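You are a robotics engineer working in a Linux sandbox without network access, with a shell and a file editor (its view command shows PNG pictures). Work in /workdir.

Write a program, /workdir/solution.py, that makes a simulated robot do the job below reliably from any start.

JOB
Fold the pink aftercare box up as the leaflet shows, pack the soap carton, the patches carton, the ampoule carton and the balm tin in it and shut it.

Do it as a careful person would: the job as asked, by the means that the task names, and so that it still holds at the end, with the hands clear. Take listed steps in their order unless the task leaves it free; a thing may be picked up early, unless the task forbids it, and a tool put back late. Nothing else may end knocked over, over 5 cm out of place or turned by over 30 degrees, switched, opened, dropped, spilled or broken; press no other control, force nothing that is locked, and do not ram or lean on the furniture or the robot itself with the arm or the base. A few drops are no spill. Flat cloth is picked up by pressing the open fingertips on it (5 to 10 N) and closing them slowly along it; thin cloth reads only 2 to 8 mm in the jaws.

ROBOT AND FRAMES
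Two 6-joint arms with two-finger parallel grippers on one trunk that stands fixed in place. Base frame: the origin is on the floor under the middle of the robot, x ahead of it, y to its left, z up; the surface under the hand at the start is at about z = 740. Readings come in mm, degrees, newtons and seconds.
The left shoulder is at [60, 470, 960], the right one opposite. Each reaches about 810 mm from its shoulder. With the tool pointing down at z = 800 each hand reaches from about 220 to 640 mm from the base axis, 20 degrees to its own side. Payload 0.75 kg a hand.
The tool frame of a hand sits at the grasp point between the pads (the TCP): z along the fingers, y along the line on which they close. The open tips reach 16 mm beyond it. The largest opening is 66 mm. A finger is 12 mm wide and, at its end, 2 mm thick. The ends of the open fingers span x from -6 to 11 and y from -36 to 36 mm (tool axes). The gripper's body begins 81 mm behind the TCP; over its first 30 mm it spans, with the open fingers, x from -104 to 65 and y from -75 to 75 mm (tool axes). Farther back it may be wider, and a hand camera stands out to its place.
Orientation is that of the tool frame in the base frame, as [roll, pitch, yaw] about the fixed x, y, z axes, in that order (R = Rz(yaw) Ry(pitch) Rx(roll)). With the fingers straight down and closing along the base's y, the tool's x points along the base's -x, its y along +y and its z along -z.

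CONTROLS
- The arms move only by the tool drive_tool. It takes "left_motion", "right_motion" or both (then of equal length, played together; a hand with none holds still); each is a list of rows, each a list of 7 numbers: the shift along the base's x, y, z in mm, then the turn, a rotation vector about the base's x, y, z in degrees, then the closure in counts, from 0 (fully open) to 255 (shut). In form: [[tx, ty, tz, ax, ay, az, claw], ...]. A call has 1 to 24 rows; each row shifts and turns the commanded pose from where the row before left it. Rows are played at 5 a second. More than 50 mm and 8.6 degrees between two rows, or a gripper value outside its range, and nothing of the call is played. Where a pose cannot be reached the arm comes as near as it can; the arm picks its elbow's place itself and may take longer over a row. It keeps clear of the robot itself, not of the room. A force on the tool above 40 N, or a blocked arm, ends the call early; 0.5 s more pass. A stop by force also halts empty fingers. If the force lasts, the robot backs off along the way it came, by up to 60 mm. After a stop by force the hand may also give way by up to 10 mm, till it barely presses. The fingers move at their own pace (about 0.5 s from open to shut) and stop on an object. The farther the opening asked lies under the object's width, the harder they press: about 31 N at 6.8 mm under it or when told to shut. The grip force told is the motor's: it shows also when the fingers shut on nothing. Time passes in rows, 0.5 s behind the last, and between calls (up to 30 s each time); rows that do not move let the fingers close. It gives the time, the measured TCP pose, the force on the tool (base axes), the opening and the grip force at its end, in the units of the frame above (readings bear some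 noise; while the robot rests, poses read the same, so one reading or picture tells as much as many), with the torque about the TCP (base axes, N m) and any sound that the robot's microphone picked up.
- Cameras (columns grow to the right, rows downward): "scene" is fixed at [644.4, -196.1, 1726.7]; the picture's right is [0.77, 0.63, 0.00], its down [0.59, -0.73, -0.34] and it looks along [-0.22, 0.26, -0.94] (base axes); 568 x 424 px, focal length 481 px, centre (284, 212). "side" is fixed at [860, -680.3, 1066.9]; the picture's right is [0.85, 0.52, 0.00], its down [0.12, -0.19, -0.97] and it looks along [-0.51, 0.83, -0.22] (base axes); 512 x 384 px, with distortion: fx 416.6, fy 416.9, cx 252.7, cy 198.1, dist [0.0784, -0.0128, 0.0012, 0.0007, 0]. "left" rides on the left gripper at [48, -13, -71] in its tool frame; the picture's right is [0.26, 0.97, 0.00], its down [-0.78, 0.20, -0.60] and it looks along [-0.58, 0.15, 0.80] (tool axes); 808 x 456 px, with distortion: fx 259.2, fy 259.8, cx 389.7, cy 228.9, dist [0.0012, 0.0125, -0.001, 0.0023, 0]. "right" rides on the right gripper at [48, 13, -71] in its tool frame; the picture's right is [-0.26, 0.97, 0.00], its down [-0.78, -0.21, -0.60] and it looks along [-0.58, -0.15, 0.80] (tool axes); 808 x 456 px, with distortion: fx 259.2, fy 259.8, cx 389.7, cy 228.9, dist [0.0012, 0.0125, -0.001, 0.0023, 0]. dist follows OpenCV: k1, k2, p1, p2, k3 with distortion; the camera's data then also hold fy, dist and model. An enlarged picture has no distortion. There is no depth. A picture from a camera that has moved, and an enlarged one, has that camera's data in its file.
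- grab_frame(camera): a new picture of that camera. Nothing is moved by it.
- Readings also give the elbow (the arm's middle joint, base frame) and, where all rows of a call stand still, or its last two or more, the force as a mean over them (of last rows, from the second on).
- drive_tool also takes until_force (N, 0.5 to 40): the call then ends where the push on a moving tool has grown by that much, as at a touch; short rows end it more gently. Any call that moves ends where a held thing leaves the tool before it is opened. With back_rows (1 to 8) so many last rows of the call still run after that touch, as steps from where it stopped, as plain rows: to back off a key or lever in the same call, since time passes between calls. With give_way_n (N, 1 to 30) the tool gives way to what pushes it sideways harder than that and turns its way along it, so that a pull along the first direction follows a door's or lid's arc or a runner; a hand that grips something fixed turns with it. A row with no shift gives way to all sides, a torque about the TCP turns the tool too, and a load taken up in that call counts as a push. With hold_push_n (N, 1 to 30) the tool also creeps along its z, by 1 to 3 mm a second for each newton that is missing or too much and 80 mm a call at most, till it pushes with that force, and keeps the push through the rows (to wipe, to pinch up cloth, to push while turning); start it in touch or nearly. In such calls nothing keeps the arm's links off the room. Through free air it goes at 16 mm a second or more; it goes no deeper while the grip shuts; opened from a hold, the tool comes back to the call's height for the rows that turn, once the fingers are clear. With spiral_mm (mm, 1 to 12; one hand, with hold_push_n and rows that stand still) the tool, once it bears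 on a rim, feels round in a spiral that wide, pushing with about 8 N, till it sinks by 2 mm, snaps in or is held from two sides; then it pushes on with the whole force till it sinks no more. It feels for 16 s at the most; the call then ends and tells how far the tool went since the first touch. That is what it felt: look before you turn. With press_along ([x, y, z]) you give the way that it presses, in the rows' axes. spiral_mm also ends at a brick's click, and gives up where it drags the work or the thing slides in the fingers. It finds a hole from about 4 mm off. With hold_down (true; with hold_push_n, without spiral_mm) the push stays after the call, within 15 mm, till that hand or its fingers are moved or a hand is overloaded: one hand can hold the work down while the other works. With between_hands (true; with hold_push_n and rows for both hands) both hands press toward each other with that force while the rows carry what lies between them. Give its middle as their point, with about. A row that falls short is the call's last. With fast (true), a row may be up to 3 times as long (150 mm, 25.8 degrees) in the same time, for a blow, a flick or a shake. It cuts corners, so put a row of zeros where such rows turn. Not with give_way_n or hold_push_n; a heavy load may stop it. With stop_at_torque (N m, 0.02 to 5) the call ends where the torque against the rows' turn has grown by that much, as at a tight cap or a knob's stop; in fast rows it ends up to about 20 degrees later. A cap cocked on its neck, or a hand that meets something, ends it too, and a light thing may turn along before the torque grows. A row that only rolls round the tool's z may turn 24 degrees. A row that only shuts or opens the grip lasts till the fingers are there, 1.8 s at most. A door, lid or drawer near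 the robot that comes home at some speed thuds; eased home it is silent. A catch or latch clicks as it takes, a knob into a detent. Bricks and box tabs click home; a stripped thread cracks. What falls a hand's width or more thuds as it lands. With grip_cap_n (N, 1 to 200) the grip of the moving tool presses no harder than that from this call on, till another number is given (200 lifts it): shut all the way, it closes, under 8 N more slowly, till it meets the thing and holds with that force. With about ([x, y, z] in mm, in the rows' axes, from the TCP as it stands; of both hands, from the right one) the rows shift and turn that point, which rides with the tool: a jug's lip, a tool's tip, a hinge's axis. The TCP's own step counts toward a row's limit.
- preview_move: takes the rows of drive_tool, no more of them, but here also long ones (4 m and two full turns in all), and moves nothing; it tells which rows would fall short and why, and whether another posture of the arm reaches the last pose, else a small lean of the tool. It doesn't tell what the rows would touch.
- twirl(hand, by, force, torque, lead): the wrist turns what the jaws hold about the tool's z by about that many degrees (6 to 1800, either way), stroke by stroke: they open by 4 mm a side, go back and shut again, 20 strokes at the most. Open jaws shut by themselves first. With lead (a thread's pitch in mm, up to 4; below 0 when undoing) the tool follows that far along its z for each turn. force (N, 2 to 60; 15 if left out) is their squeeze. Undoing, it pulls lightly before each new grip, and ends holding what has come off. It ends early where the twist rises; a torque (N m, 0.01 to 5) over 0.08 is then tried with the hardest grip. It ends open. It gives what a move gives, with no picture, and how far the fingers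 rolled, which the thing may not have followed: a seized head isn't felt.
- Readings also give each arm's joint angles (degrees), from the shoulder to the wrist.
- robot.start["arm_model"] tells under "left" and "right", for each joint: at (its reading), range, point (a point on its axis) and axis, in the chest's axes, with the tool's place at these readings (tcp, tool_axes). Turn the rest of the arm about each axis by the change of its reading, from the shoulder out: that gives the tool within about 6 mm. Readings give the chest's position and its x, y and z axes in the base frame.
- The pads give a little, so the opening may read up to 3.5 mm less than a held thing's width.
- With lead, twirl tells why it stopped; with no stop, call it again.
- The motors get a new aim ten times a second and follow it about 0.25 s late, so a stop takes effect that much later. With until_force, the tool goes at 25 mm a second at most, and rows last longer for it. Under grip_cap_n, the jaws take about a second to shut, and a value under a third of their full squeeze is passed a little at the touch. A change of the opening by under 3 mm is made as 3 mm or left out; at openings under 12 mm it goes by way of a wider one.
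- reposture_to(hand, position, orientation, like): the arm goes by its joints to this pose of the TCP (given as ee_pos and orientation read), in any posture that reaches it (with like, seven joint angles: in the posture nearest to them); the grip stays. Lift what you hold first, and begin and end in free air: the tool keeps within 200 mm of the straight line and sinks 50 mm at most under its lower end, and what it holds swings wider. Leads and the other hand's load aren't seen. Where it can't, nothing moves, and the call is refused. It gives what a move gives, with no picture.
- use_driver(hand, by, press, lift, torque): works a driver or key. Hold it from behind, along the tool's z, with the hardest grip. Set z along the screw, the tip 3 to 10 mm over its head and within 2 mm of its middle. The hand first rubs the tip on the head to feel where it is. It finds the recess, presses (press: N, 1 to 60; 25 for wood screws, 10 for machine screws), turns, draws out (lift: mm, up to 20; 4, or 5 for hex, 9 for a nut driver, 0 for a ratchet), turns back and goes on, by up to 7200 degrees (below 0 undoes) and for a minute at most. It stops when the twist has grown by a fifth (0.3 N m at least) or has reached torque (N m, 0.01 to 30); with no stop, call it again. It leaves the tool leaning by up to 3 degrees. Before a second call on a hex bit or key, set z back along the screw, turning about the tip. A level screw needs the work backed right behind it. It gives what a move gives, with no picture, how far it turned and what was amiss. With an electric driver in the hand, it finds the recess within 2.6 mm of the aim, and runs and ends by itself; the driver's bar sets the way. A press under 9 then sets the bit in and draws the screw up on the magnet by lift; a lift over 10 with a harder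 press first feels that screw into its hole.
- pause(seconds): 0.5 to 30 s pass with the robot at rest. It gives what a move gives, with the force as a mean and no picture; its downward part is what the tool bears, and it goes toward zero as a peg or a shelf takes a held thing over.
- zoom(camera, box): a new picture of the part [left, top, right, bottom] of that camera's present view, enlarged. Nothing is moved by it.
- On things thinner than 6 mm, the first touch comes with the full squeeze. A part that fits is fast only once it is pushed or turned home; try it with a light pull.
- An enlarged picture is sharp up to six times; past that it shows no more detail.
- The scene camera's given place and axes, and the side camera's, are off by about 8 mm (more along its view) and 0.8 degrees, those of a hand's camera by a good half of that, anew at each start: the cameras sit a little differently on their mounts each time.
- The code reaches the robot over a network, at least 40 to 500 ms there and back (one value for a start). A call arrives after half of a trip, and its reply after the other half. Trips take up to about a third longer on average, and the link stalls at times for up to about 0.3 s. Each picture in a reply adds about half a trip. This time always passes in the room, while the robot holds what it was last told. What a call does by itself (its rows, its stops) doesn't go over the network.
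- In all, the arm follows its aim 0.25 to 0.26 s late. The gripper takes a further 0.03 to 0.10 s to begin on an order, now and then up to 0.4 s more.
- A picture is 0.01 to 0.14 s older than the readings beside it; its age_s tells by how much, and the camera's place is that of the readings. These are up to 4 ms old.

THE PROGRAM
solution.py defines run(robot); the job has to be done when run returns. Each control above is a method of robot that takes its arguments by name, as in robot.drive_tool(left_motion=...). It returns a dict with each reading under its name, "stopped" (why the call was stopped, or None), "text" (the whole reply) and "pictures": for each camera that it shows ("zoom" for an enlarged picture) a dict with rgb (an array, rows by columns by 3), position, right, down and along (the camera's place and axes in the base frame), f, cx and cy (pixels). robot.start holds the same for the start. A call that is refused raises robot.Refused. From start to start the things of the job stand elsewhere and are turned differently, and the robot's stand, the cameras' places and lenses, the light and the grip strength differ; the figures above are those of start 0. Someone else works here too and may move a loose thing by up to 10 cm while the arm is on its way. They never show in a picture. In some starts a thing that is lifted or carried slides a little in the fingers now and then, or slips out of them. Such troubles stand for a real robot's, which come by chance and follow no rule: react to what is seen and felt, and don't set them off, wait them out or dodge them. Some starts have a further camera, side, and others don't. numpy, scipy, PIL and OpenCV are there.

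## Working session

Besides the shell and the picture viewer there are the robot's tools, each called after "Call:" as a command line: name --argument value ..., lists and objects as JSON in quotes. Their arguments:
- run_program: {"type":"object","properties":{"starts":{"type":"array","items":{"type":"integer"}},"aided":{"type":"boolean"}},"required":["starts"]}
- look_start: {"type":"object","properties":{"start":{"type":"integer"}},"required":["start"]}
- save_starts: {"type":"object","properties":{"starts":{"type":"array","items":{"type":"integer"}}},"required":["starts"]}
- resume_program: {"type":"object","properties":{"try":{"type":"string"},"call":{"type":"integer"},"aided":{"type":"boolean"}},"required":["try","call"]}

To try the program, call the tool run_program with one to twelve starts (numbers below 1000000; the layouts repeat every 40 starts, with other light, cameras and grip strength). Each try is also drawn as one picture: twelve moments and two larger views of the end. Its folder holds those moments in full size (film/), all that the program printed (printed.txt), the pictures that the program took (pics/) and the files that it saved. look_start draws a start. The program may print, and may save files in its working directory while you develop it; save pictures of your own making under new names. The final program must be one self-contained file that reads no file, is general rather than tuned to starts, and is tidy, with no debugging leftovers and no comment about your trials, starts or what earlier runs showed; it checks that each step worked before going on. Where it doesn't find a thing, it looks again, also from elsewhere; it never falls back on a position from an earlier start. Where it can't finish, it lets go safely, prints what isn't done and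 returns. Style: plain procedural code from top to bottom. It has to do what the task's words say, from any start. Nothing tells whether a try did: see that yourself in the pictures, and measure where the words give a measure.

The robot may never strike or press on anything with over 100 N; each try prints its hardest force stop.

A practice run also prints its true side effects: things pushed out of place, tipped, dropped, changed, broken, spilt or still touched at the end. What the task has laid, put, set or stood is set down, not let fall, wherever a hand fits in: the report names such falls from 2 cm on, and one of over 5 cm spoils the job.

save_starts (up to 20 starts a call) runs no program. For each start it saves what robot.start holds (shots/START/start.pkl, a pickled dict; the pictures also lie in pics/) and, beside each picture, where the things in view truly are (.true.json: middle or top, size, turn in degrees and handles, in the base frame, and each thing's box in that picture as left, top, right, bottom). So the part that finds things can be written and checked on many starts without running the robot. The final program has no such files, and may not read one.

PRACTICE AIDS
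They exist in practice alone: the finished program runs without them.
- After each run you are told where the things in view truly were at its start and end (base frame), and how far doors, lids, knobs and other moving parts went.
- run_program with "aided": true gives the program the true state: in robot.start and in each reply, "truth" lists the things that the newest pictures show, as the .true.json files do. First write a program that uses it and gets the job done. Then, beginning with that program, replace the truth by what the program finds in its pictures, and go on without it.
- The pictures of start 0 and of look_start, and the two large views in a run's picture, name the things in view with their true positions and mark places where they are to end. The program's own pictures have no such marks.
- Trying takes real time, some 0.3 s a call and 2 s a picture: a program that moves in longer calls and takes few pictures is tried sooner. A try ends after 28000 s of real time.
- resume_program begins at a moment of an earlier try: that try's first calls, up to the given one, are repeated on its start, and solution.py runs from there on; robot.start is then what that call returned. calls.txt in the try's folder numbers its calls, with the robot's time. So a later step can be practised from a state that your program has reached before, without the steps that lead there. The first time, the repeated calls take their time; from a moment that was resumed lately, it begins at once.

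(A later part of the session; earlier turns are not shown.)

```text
truly, at the end (base frame, mm): pink aftercare box middle [338.0, 45.0, 741.0], turned -42.0 degrees; soap carton middle [336.0, 86.0, 753.0], turned -43.0 degrees; pink aftercare box inside top [340.0, 46.0, 743.0], turned -42.0 degrees; patches carton middle [390.0, 38.0, 752.0], turned -42.0 degrees; ampoule carton middle [354.0, 2.0, 752.0], turned -41.0 degrees; balm tin middle [297.0, 47.0, 752.0], turned -32.0 degrees; pink aftercare box left back ear middle [338.0, 131.0, 767.0], turned to 89.5 degrees (shut 90.0, open 0.0); pink aftercare box left lid wing middle [281.0, 104.0, 770.0], turned to 89.0 degrees (shut 90.0, open 0.0); pink aftercare box left side middle [274.0, 103.0, 767.0], turned to 89.8 degrees (shut 90.0, open 0.0); pink aftercare box back wall middle [384.0, 95.0, 767.0], turned to 87.7 degrees (shut 90.0, open 0.0); pink aftercare box lid middle [343.0, 50.0, 789.0], turned to 95.3 degrees (shut 90.0, open 0.0); pink aftercare box right front ear middle [338.0, -41.0, 767.0], turned to 89.6 degrees (shut 90.0, open 0.0); pink aftercare box right back ear middle [424.0, 53.0, 767.0], turned to 89.5 degrees (shut 90.0, open 0.0); pink aftercare box left front ear middle [253.0, 36.0, 767.0], turned to 89.6 degrees (shut 90.0, open 0.0); pink aftercare box wall top middle [296.0, -2.0, 792.0], turned to 93.7 degrees (shut 90.0, open 0.0); pink aftercare box right side middle [402.0, -14.0, 767.0], turned to 89.8 degrees (shut 90.0, open 0.0)
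truly, parts that move: pink aftercare box back wall turns from 90 (shut) to 0 (open) degrees: -0 at the start, -1.2 to 90.5 on the way, 87.7 at the end; pink aftercare box left back ear turns from 90 (shut) to 0 (open) degrees: 0 at the start, -14.1 to 150.3 on the way, 89.5 at the end; pink aftercare box left side turns from 90 (shut) to 0 (open) degrees: -0 at the start, -0 to 141.4 on the way, 89.8 at the end; pink aftercare box right back ear turns from 90 (shut) to 0 (open) degrees: 0 at the start, -9.5 to 145.7 on the way, 89.5 at the end; pink aftercare box right side turns from 90 (shut) to 0 (open) degrees: -0 at the start, -0 to 139.2 on the way, 89.8 at the end; pink aftercare box lid turns from 90 (shut) to 0 (open) degrees: -0 at the start, -0.4 to 95.4 on the way, 95.3 at the end; pink aftercare box front wall turns from 90 (shut) to 0 (open) degrees: -0 at the start, -0.1 to 90.7 on the way, 89.5 at the end; pink aftercare box left lid wing turns from 90 (shut) to 0 (open) degrees: 0 at the start, 0 to 150.3 on the way, 89 at the end

start 39: the program ran to its end; ended at 2059 s after 1044 calls; force stops 0; side effects: none; picture: runs/081_start39/film.png
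truly, at the start (base frame, mm): pink aftercare box middle [321.0, 155.0, 741.0], turned -27.0 degrees; soap carton middle [446.0, -72.0, 758.0], turned -57.0 degrees; pink aftercare box inside top [322.0, 157.0, 743.0], turned -27.0 degrees; patches carton middle [593.0, -95.0, 757.0], turned -57.0 degrees; ampoule carton middle [538.0, -12.0, 757.0], turned -57.0 degrees; balm tin middle [501.0, -156.0, 757.0], turned -57.0 degrees; pink aftercare box back wall middle [363.0, 237.0, 741.0], turned to -0.0 degrees (shut 90.0, open 0.0); pink aftercare box front wall middle [279.0, 73.0, 741.0], turned to -0.0 degrees (shut 90.0, open 0.0); pink aftercare box left side middle [221.0, 206.0, 741.0], turned to -0.0 degrees (shut 90.0, open 0.0); pink aftercare box inner wall middle [253.0, 22.0, 741.0], turned to 0.0 degrees (shut 90.0, open 0.0); pink aftercare box right side middle [421.0, 104.0, 741.0], turned to -0.0 degrees (shut 90.0, open 0.0); pink aftercare box wall top middle [266.0, 47.0, 741.0], turned to -0.0 degrees (shut 90.0, open 0.0); pink aftercare box left back ear middle [263.0, 288.0, 741.0], turned to 0.0 degrees (shut 90.0, open 0.0); pink aftercare box left front ear middle [179.0, 124.0, 741.0], turned to -0.0 degrees (shut 90.0, open 0.0); pink aftercare box right back ear middle [462.0, 186.0, 741.0], turned to 0.0 degrees (shut 90.0, open 0.0); pink aftercare box right front ear middle [379.0, 22.0, 741.0], turned to -0.0 degrees (shut 90.0, open 0.0)
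truly, at the end (base frame, mm): pink aftercare box middle [345.0, 50.0, 741.0], turned -43.0 degrees; soap carton middle [341.0, 96.0, 753.0], turned -43.0 degrees; pink aftercare box inside top [347.0, 52.0, 743.0], turned -43.0 degrees; patches carton middle [394.0, 48.0, 752.0], turned -42.0 degrees; ampoule carton middle [363.0, 12.0, 752.0], turned -42.0 degrees; balm tin middle [310.0, 58.0, 752.0], turned -46.0 degrees; pink aftercare box left back ear middle [346.0, 136.0, 767.0], turned to 89.4 degrees (shut 90.0, open 0.0); pink aftercare box left lid wing middle [287.0, 109.0, 777.0], turned to 87.9 degrees (shut 90.0, open 0.0); pink aftercare box left side middle [282.0, 109.0, 767.0], turned to 89.6 degrees (shut 90.0, open 0.0); pink aftercare box back wall middle [391.0, 100.0, 767.0], turned to 87.3 degrees (shut 90.0, open 0.0); pink aftercare box lid middle [350.0, 56.0, 796.0], turned to 89.7 degrees (shut 90.0, open 0.0); pink aftercare box right back ear middle [431.0, 57.0, 767.0], turned to 89.4 degrees (shut 90.0, open 0.0); pink aftercare box left front ear middle [260.0, 43.0, 767.0], turned to 89.6 degrees (shut 90.0, open 0.0); pink aftercare box right front ear middle [344.0, -35.0, 767.0], turned to 89.6 degrees (shut 90.0, open 0.0); pink aftercare box wall top middle [302.0, 4.0, 793.0], turned to 88.9 degrees (shut 90.0, open 0.0); pink aftercare box lid flap middle [308.0, 10.0, 778.0], turned to 89.5 degrees (shut 90.0, open 0.0)
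truly, parts that move: pink aftercare box back wall turns from 90 (shut) to 0 (open) degrees: -0 at the start, -1.8 to 90.5 on the way, 87.3 at the end; pink aftercare box front wall turns from 90 (shut) to 0 (open) degrees: -0 at the start, -0.1 to 91.7 on the way, 89.4 at the end; pink aftercare box left side turns from 90 (shut) to 0 (open) degrees: -0 at the start, -0 to 138.7 on the way, 89.6 at the end; pink aftercare box inner wall turns from 90 (shut) to 0 (open) degrees: 0 at the start, -0.2 to 120.4 on the way, 90.3 at the end; pink aftercare box right side turns from 90 (shut) to 0 (open) degrees: -0 at the start, -0 to 140 on the way, 89.6 at the end; pink aftercare box wall top turns from 90 (shut) to 0 (open) degrees: -0 at the start, -3.5 to 89.3 on the way, 88.9 at the end; pink aftercare box left back ear turns from 90 (shut) to 0 (open) degrees: 0 at the start, -8.6 to 145.2 on the way, 89.4 at the end; pink aftercare box left front ear turns from 90 (shut) to 0 (open) degrees: -0 at the start, -8.6 to 131.9 on the way, 89.6 at the end
Could not roll the front wall in: the far finger has caught on the edge of the inner wall
Could not shut the lid: the right hand meets resistance

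start 40: the program ran to its end; ended at 1309 s after 567 calls; force stops 0; side effects: none; picture: runs/081_start40/film.png
truly, at the start (base frame, mm): pink aftercare box middle [360.0, 153.0, 741.0], turned -32.0 degrees; soap carton middle [454.0, -73.0, 758.0], turned -62.0 degrees; pink aftercare box inside top [361.0, 155.0, 743.0], turned -32.0 degrees; patches carton middle [599.0, -109.0, 757.0], turned -62.0 degrees; ampoule carton middle [551.0, -21.0, 757.0], turned -62.0 degrees; balm tin middle [502.0, -161.0, 757.0], turned -62.0 degrees; aftercare board middle [527.0, -91.0, 744.0], turned -62.0 degrees; pink aftercare box left side middle [265.0, 212.0, 741.0], turned to -0.0 degrees (shut 90.0, open 0.0); pink aftercare box right front ear middle [407.0, 16.0, 741.0], turned to -0.0 degrees (shut 90.0, open 0.0); pink aftercare box front wall middle [312.0, 75.0, 741.0], turned to -0.0 degrees (shut 90.0, open 0.0); pink aftercare box left front ear middle [216.0, 134.0, 741.0], turned to -0.0 degrees (shut 90.0, open 0.0); pink aftercare box wall top middle [297.0, 50.0, 741.0], turned to -0.0 degrees (shut 90.0, open 0.0); pink aftercare box back wall middle [409.0, 232.0, 741.0], turned to -0.0 degrees (shut 90.0, open 0.0); pink aftercare box left back ear middle [313.0, 290.0, 741.0], turned to 0.0 degrees (shut 90.0, open 0.0); pink aftercare box inner wall middle [282.0, 26.0, 741.0], turned to -0.0 degrees (shut 90.0, open 0.0); pink aftercare box right side middle [456.0, 94.0, 741.0], turned to -0.0 degrees (shut 90.0, open 0.0)
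truly, at the end (base frame, mm): pink aftercare box middle [351.0, 87.0, 741.0], turned -21.0 degrees; soap carton middle [512.0, -85.0, 758.0], turned -61.0 degrees; pink aftercare box inside top [352.0, 89.0, 743.0], turned -21.0 degrees; patches carton middle [599.0, -109.0, 757.0], turned -62.0 degrees; ampoule carton middle [551.0, -21.0, 757.0], turned -62.0 degrees; balm tin middle [502.0, -161.0, 757.0], turned -62.0 degrees; pink aftercare box right front ear middle [383.0, 7.0, 767.0], turned to 89.6 degrees (shut 90.0, open 0.0); pink aftercare box front wall middle [327.0, 25.0, 767.0], turned to 89.4 degrees (shut 90.0, open 0.0); pink aftercare box inner wall middle [330.0, 31.0, 768.0], turned to 92.3 degrees (shut 90.0, open 0.0); pink aftercare box wall top middle [329.0, 28.0, 793.0], turned to 86.9 degrees (shut 90.0, open 0.0); pink aftercare box right side middle [432.0, 57.0, 767.0], turned to 89.3 degrees (shut 90.0, open 0.0); pink aftercare box left front ear middle [275.0, 48.0, 767.0], turned to 89.6 degrees (shut 90.0, open 0.0); pink aftercare box left side middle [270.0, 118.0, 767.0], turned to 89.3 degrees (shut 90.0, open 0.0); pink aftercare box back wall middle [383.0, 173.0, 742.0], turned to 0.0 degrees (shut 90.0, open 0.0); pink aftercare box right back ear middle [465.0, 142.0, 767.0], turned to -1.1 degrees (shut 90.0, open 0.0); pink aftercare box left back ear middle [302.0, 204.0, 767.0], turned to 0.2 degrees (shut 90.0, open 0.0)
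truly, parts that move: pink aftercare box left side turns from 90 (shut) to 0 (open) degrees: -0 at the start, -0 to 139.3 on the way, 89.3 at the end; pink aftercare box right front ear turns from 90 (shut) to 0 (open) degrees: -0 at the start, -8.5 to 129.5 on the way, 89.6 at the end; pink aftercare box front wall turns from 90 (shut) to 0 (open) degrees: -0 at the start, -0.1 to 90.5 on the way, 89.4 at the end; pink aftercare box left front ear turns from 90 (shut) to 0 (open) degrees: -0 at the start, -9.7 to 133.9 on the way, 89.6 at the end; pink aftercare box wall top turns from 90 (shut) to 0 (open) degrees: -0 at the start, -0.5 to 90.5 on the way, 86.9 at the end; pink aftercare box back wall turns from 90 (shut) to 0 (open) degrees: -0 at the start, -1.3 to 1 on the way, 0 at the end; pink aftercare box left back ear turns from 90 (shut) to 0 (open) degrees: 0 at the start, -9.7 to 0.2 on the way, 0.2 at the end; pink aftercare box inner wall turns from 90 (shut) to 0 (open) degrees: -0 at the start, -0.1 to 121.9 on the way, 92.3 at the end
Could not fold the back ears in: a hand is hindered by the robot itself
Could not fold the back ears in: it found no way there; nothing moved
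Could not fold the back ears in: it found no way there; nothing moved

start 42: the program ran to its end; ended at 1817 s after 945 calls; force stops 0; side effects: none; picture: runs/081_start42/film.png
truly, at the start (base frame, mm): pink aftercare box middle [293.0, 150.0, 741.0], turned -52.0 degrees; soap carton middle [469.0, -81.0, 758.0], turned -44.0 degrees; pink aftercare box inside top [294.0, 151.0, 743.0], turned -52.0 degrees; patches carton middle [617.0, -72.0, 757.0], turned -44.0 degrees; ampoule carton middle [546.0, -3.0, 757.0], turned -44.0 degrees; balm tin middle [541.0, -151.0, 757.0], turned -44.0 degrees; pink aftercare box back wall middle [365.0, 207.0, 741.0], turned to -0.0 degrees (shut 90.0, open 0.0); pink aftercare box lid middle [433.0, 261.0, 741.0], turned to -0.0 degrees (shut 90.0, open 0.0); pink aftercare box left back ear middle [295.0, 295.0, 741.0], turned to 0.0 degrees (shut 90.0, open 0.0); pink aftercare box right back ear middle [434.0, 119.0, 741.0], turned to 0.0 degrees (shut 90.0, open 0.0); pink aftercare box left lid wing middle [373.0, 342.0, 741.0], turned to 0.0 degrees (shut 90.0, open 0.0); pink aftercare box left side middle [223.0, 238.0, 741.0], turned to -0.0 degrees (shut 90.0, open 0.0); pink aftercare box right lid wing middle [498.0, 184.0, 741.0], turned to 0.0 degrees (shut 90.0, open 0.0); pink aftercare box right side middle [362.0, 62.0, 741.0], turned to -0.0 degrees (shut 90.0, open 0.0); aftercare board middle [543.0, -77.0, 744.0], turned -44.0 degrees; pink aftercare box right front ear middle [290.0, 5.0, 741.0], turned to -0.0 degrees (shut 90.0, open 0.0)
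truly, at the end (base frame, mm): pink aftercare box middle [320.0, 26.0, 741.0], turned -42.0 degrees; soap carton middle [317.0, 78.0, 753.0], turned -42.0 degrees; pink aftercare box inside top [321.0, 28.0, 743.0], turned -42.0 degrees; patches carton middle [377.0, 27.0, 752.0], turned -40.0 degrees; ampoule carton middle [345.0, -10.0, 752.0], turned -40.0 degrees; balm tin middle [286.0, 35.0, 752.0], turned -31.0 degrees; pink aftercare box lid flap middle [435.0, 155.0, 881.0], turned to 46.6 degrees (shut 90.0, open 0.0); pink aftercare box wall top middle [278.0, -21.0, 793.0], turned to 80.8 degrees (shut 90.0, open 0.0); pink aftercare box lid middle [418.0, 136.0, 808.0], turned to 44.6 degrees (shut 90.0, open 0.0); pink aftercare box inner wall middle [280.0, -18.0, 768.0], turned to 98.3 degrees (shut 90.0, open 0.0); pink aftercare box front wall middle [276.0, -24.0, 767.0], turned to 89.5 degrees (shut 90.0, open 0.0); pink aftercare box right lid wing middle [469.0, 71.0, 820.0], turned to 91.3 degrees (shut 90.0, open 0.0); pink aftercare box left front ear middle [235.0, 17.0, 768.0], turned to 89.6 degrees (shut 90.0, open 0.0); pink aftercare box left lid wing middle [345.0, 181.0, 820.0], turned to 83.6 degrees (shut 90.0, open 0.0); pink aftercare box right front ear middle [321.0, -59.0, 768.0], turned to 89.6 degrees (shut 90.0, open 0.0); pink aftercare box left side middle [255.0, 84.0, 767.0], turned to 88.7 degrees (shut 90.0, open 0.0)
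truly, parts that move: pink aftercare box back wall turns from 90 (shut) to 0 (open) degrees: -0 at the start, -2.9 to 35.5 on the way, 18.7 at the end; pink aftercare box lid turns from 90 (shut) to 0 (open) degrees: -0 at the start, -0.9 to 85 on the way, 44.6 at the end; pink aftercare box left back ear turns from 90 (shut) to 0 (open) degrees: 0 at the start, -10.8 to 139.4 on the way, 81.3 at the end; pink aftercare box right back ear turns from 90 (shut) to 0 (open) degrees: 0 at the start, -4.4 to 148.4 on the way, 86.4 at the end; pink aftercare box left lid wing turns from 90 (shut) to 0 (open) degrees: 0 at the start, 0 to 147 on the way, 83.6 at the end; pink aftercare box left side turns from 90 (shut) to 0 (open) degrees: -0 at the start, -0 to 139.8 on the way, 88.7 at the end; pink aftercare box right lid wing turns from 90 (shut) to 0 (open) degrees: 0 at the start, 0 to 154.5 on the way, 91.3 at the end; pink aftercare box right side turns from 90 (shut) to 0 (open) degrees: -0 at the start, -0 to 136.3 on the way, 88.8 at the end
Could not shut the lid: the lid meets resistance
Could not shut the lid: the lid meets resistance
Could not shut the lid: the lid meets resistance

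start 43: the program ran to its end; ended at 1746 s after 883 calls; force stops 0; side effects: none; picture: runs/081_start43/film.png
truly, at the start (base frame, mm): pink aftercare box middle [300.0, 139.0, 741.0], turned -65.0 degrees; soap carton middle [444.0, -77.0, 758.0], turned -57.0 degrees; pink aftercare box inside top [301.0, 140.0, 743.0], turned -65.0 degrees; patches carton middle [591.0, -102.0, 757.0], turned -57.0 degrees; ampoule carton middle [537.0, -18.0, 757.0], turned -57.0 degrees; balm tin middle [498.0, -161.0, 757.0], turned -57.0 degrees; pink aftercare box back wall middle [384.0, 178.0, 741.0], turned to -0.0 degrees (shut 90.0, open 0.0); pink aftercare box lid middle [463.0, 214.0, 741.0], turned to -0.0 degrees (shut 90.0, open 0.0); pink aftercare box right back ear middle [430.0, 76.0, 741.0], turned to 0.0 degrees (shut 90.0, open 0.0); pink aftercare box left back ear middle [336.0, 279.0, 741.0], turned to 0.0 degrees (shut 90.0, open 0.0); pink aftercare box right lid wing middle [507.0, 123.0, 741.0], turned to 0.0 degrees (shut 90.0, open 0.0); pink aftercare box left lid wing middle [423.0, 307.0, 741.0], turned to 0.0 degrees (shut 90.0, open 0.0); pink aftercare box right side middle [346.0, 37.0, 741.0], turned to -0.0 degrees (shut 90.0, open 0.0); pink aftercare box left side middle [253.0, 241.0, 741.0], turned to -0.0 degrees (shut 90.0, open 0.0); pink aftercare box lid flap middle [538.0, 248.0, 741.0], turned to 0.0 degrees (shut 90.0, open 0.0); pink aftercare box front wall middle [216.0, 101.0, 741.0], turned to -0.0 degrees (shut 90.0, open 0.0)
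truly, at the end (base frame, mm): pink aftercare box middle [335.0, 45.0, 741.0], turned -42.0 degrees; soap carton middle [328.0, 89.0, 753.0], turned -43.0 degrees; pink aftercare box inside top [336.0, 47.0, 743.0], turned -42.0 degrees; patches carton middle [381.0, 41.0, 752.0], turned -42.0 degrees; ampoule carton middle [350.0, 2.0, 752.0], turned -41.0 degrees; balm tin middle [296.0, 51.0, 752.0], turned -46.0 degrees; pink aftercare box left back ear middle [335.0, 131.0, 767.0], turned to 89.5 degrees (shut 90.0, open 0.0); pink aftercare box left lid wing middle [277.0, 104.0, 770.0], turned to 88.6 degrees (shut 90.0, open 0.0); pink aftercare box left side middle [271.0, 103.0, 767.0], turned to 89.8 degrees (shut 90.0, open 0.0); pink aftercare box back wall middle [380.0, 95.0, 767.0], turned to 87.7 degrees (shut 90.0, open 0.0); pink aftercare box lid middle [340.0, 51.0, 789.0], turned to 95.4 degrees (shut 90.0, open 0.0); pink aftercare box right front ear middle [335.0, -40.0, 767.0], turned to 89.6 degrees (shut 90.0, open 0.0); pink aftercare box right back ear middle [421.0, 53.0, 767.0], turned to 89.5 degrees (shut 90.0, open 0.0); pink aftercare box left front ear middle [250.0, 37.0, 767.0], turned to 89.6 degrees (shut 90.0, open 0.0); pink aftercare box wall top middle [292.0, -2.0, 792.0], turned to 94.8 degrees (shut 90.0, open 0.0); pink aftercare box lid flap middle [298.0, 4.0, 765.0], turned to 82.8 degrees (shut 90.0, open 0.0)
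truly, parts that move: pink aftercare box back wall turns from 90 (shut) to 0 (open) degrees: -0 at the start, -1.6 to 90.5 on the way, 87.7 at the end; pink aftercare box lid turns from 90 (shut) to 0 (open) degrees: -0 at the start, -0.8 to 95.4 on the way, 95.4 at the end; pink aftercare box right back ear turns from 90 (shut) to 0 (open) degrees: 0 at the start, -6.6 to 145.9 on the way, 89.5 at the end; pink aftercare box left back ear turns from 90 (shut) to 0 (open) degrees: 0 at the start, -13.4 to 143.2 on the way, 89.5 at the end; pink aftercare box right lid wing turns from 90 (shut) to 0 (open) degrees: 0 at the start, 0 to 153.2 on the way, 88.7 at the end; pink aftercare box left lid wing turns from 90 (shut) to 0 (open) degrees: 0 at the start, 0 to 150.4 on the way, 88.6 at the end; pink aftercare box right side turns from 90 (shut) to 0 (open) degrees: -0 at the start, -0 to 137.8 on the way, 89.8 at the end; pink aftercare box left side turns from 90 (shut) to 0 (open) degrees: -0 at the start, -0 to 141.1 on the way, 89.8 at the end
Could not shut the lid: the lid meets resistance
```

```bash
cd /workdir && wc prog/*.py && ls runs | tail -15
```

```text
  270  1374  9996 prog/a_geometry.py
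  209  1570 11291 prog/b_vision.py
  289  1674 13301 prog/c_motion.py
  203  1327  9609 prog/d_looking.py
  233  1535 11264 prog/e_flat.py
  249  1467 10522 prog/f_front.py
  141   684  5249 prog/g_back.py
  154  1306  8953 prog/h_items.py
  194  1154  8634 prog/i_pack.py
   98   555  4448 prog/j_shut.py
   62   230  2204 prog/z_run.py
 2102 12876 95471 total
076_start28
077_start28
078_start28
079_start28
080_start19
081_start33
081_start34
081_start35
081_start36
081_start37
081_start38
081_start39
081_start40
081_start42
081_start43
```

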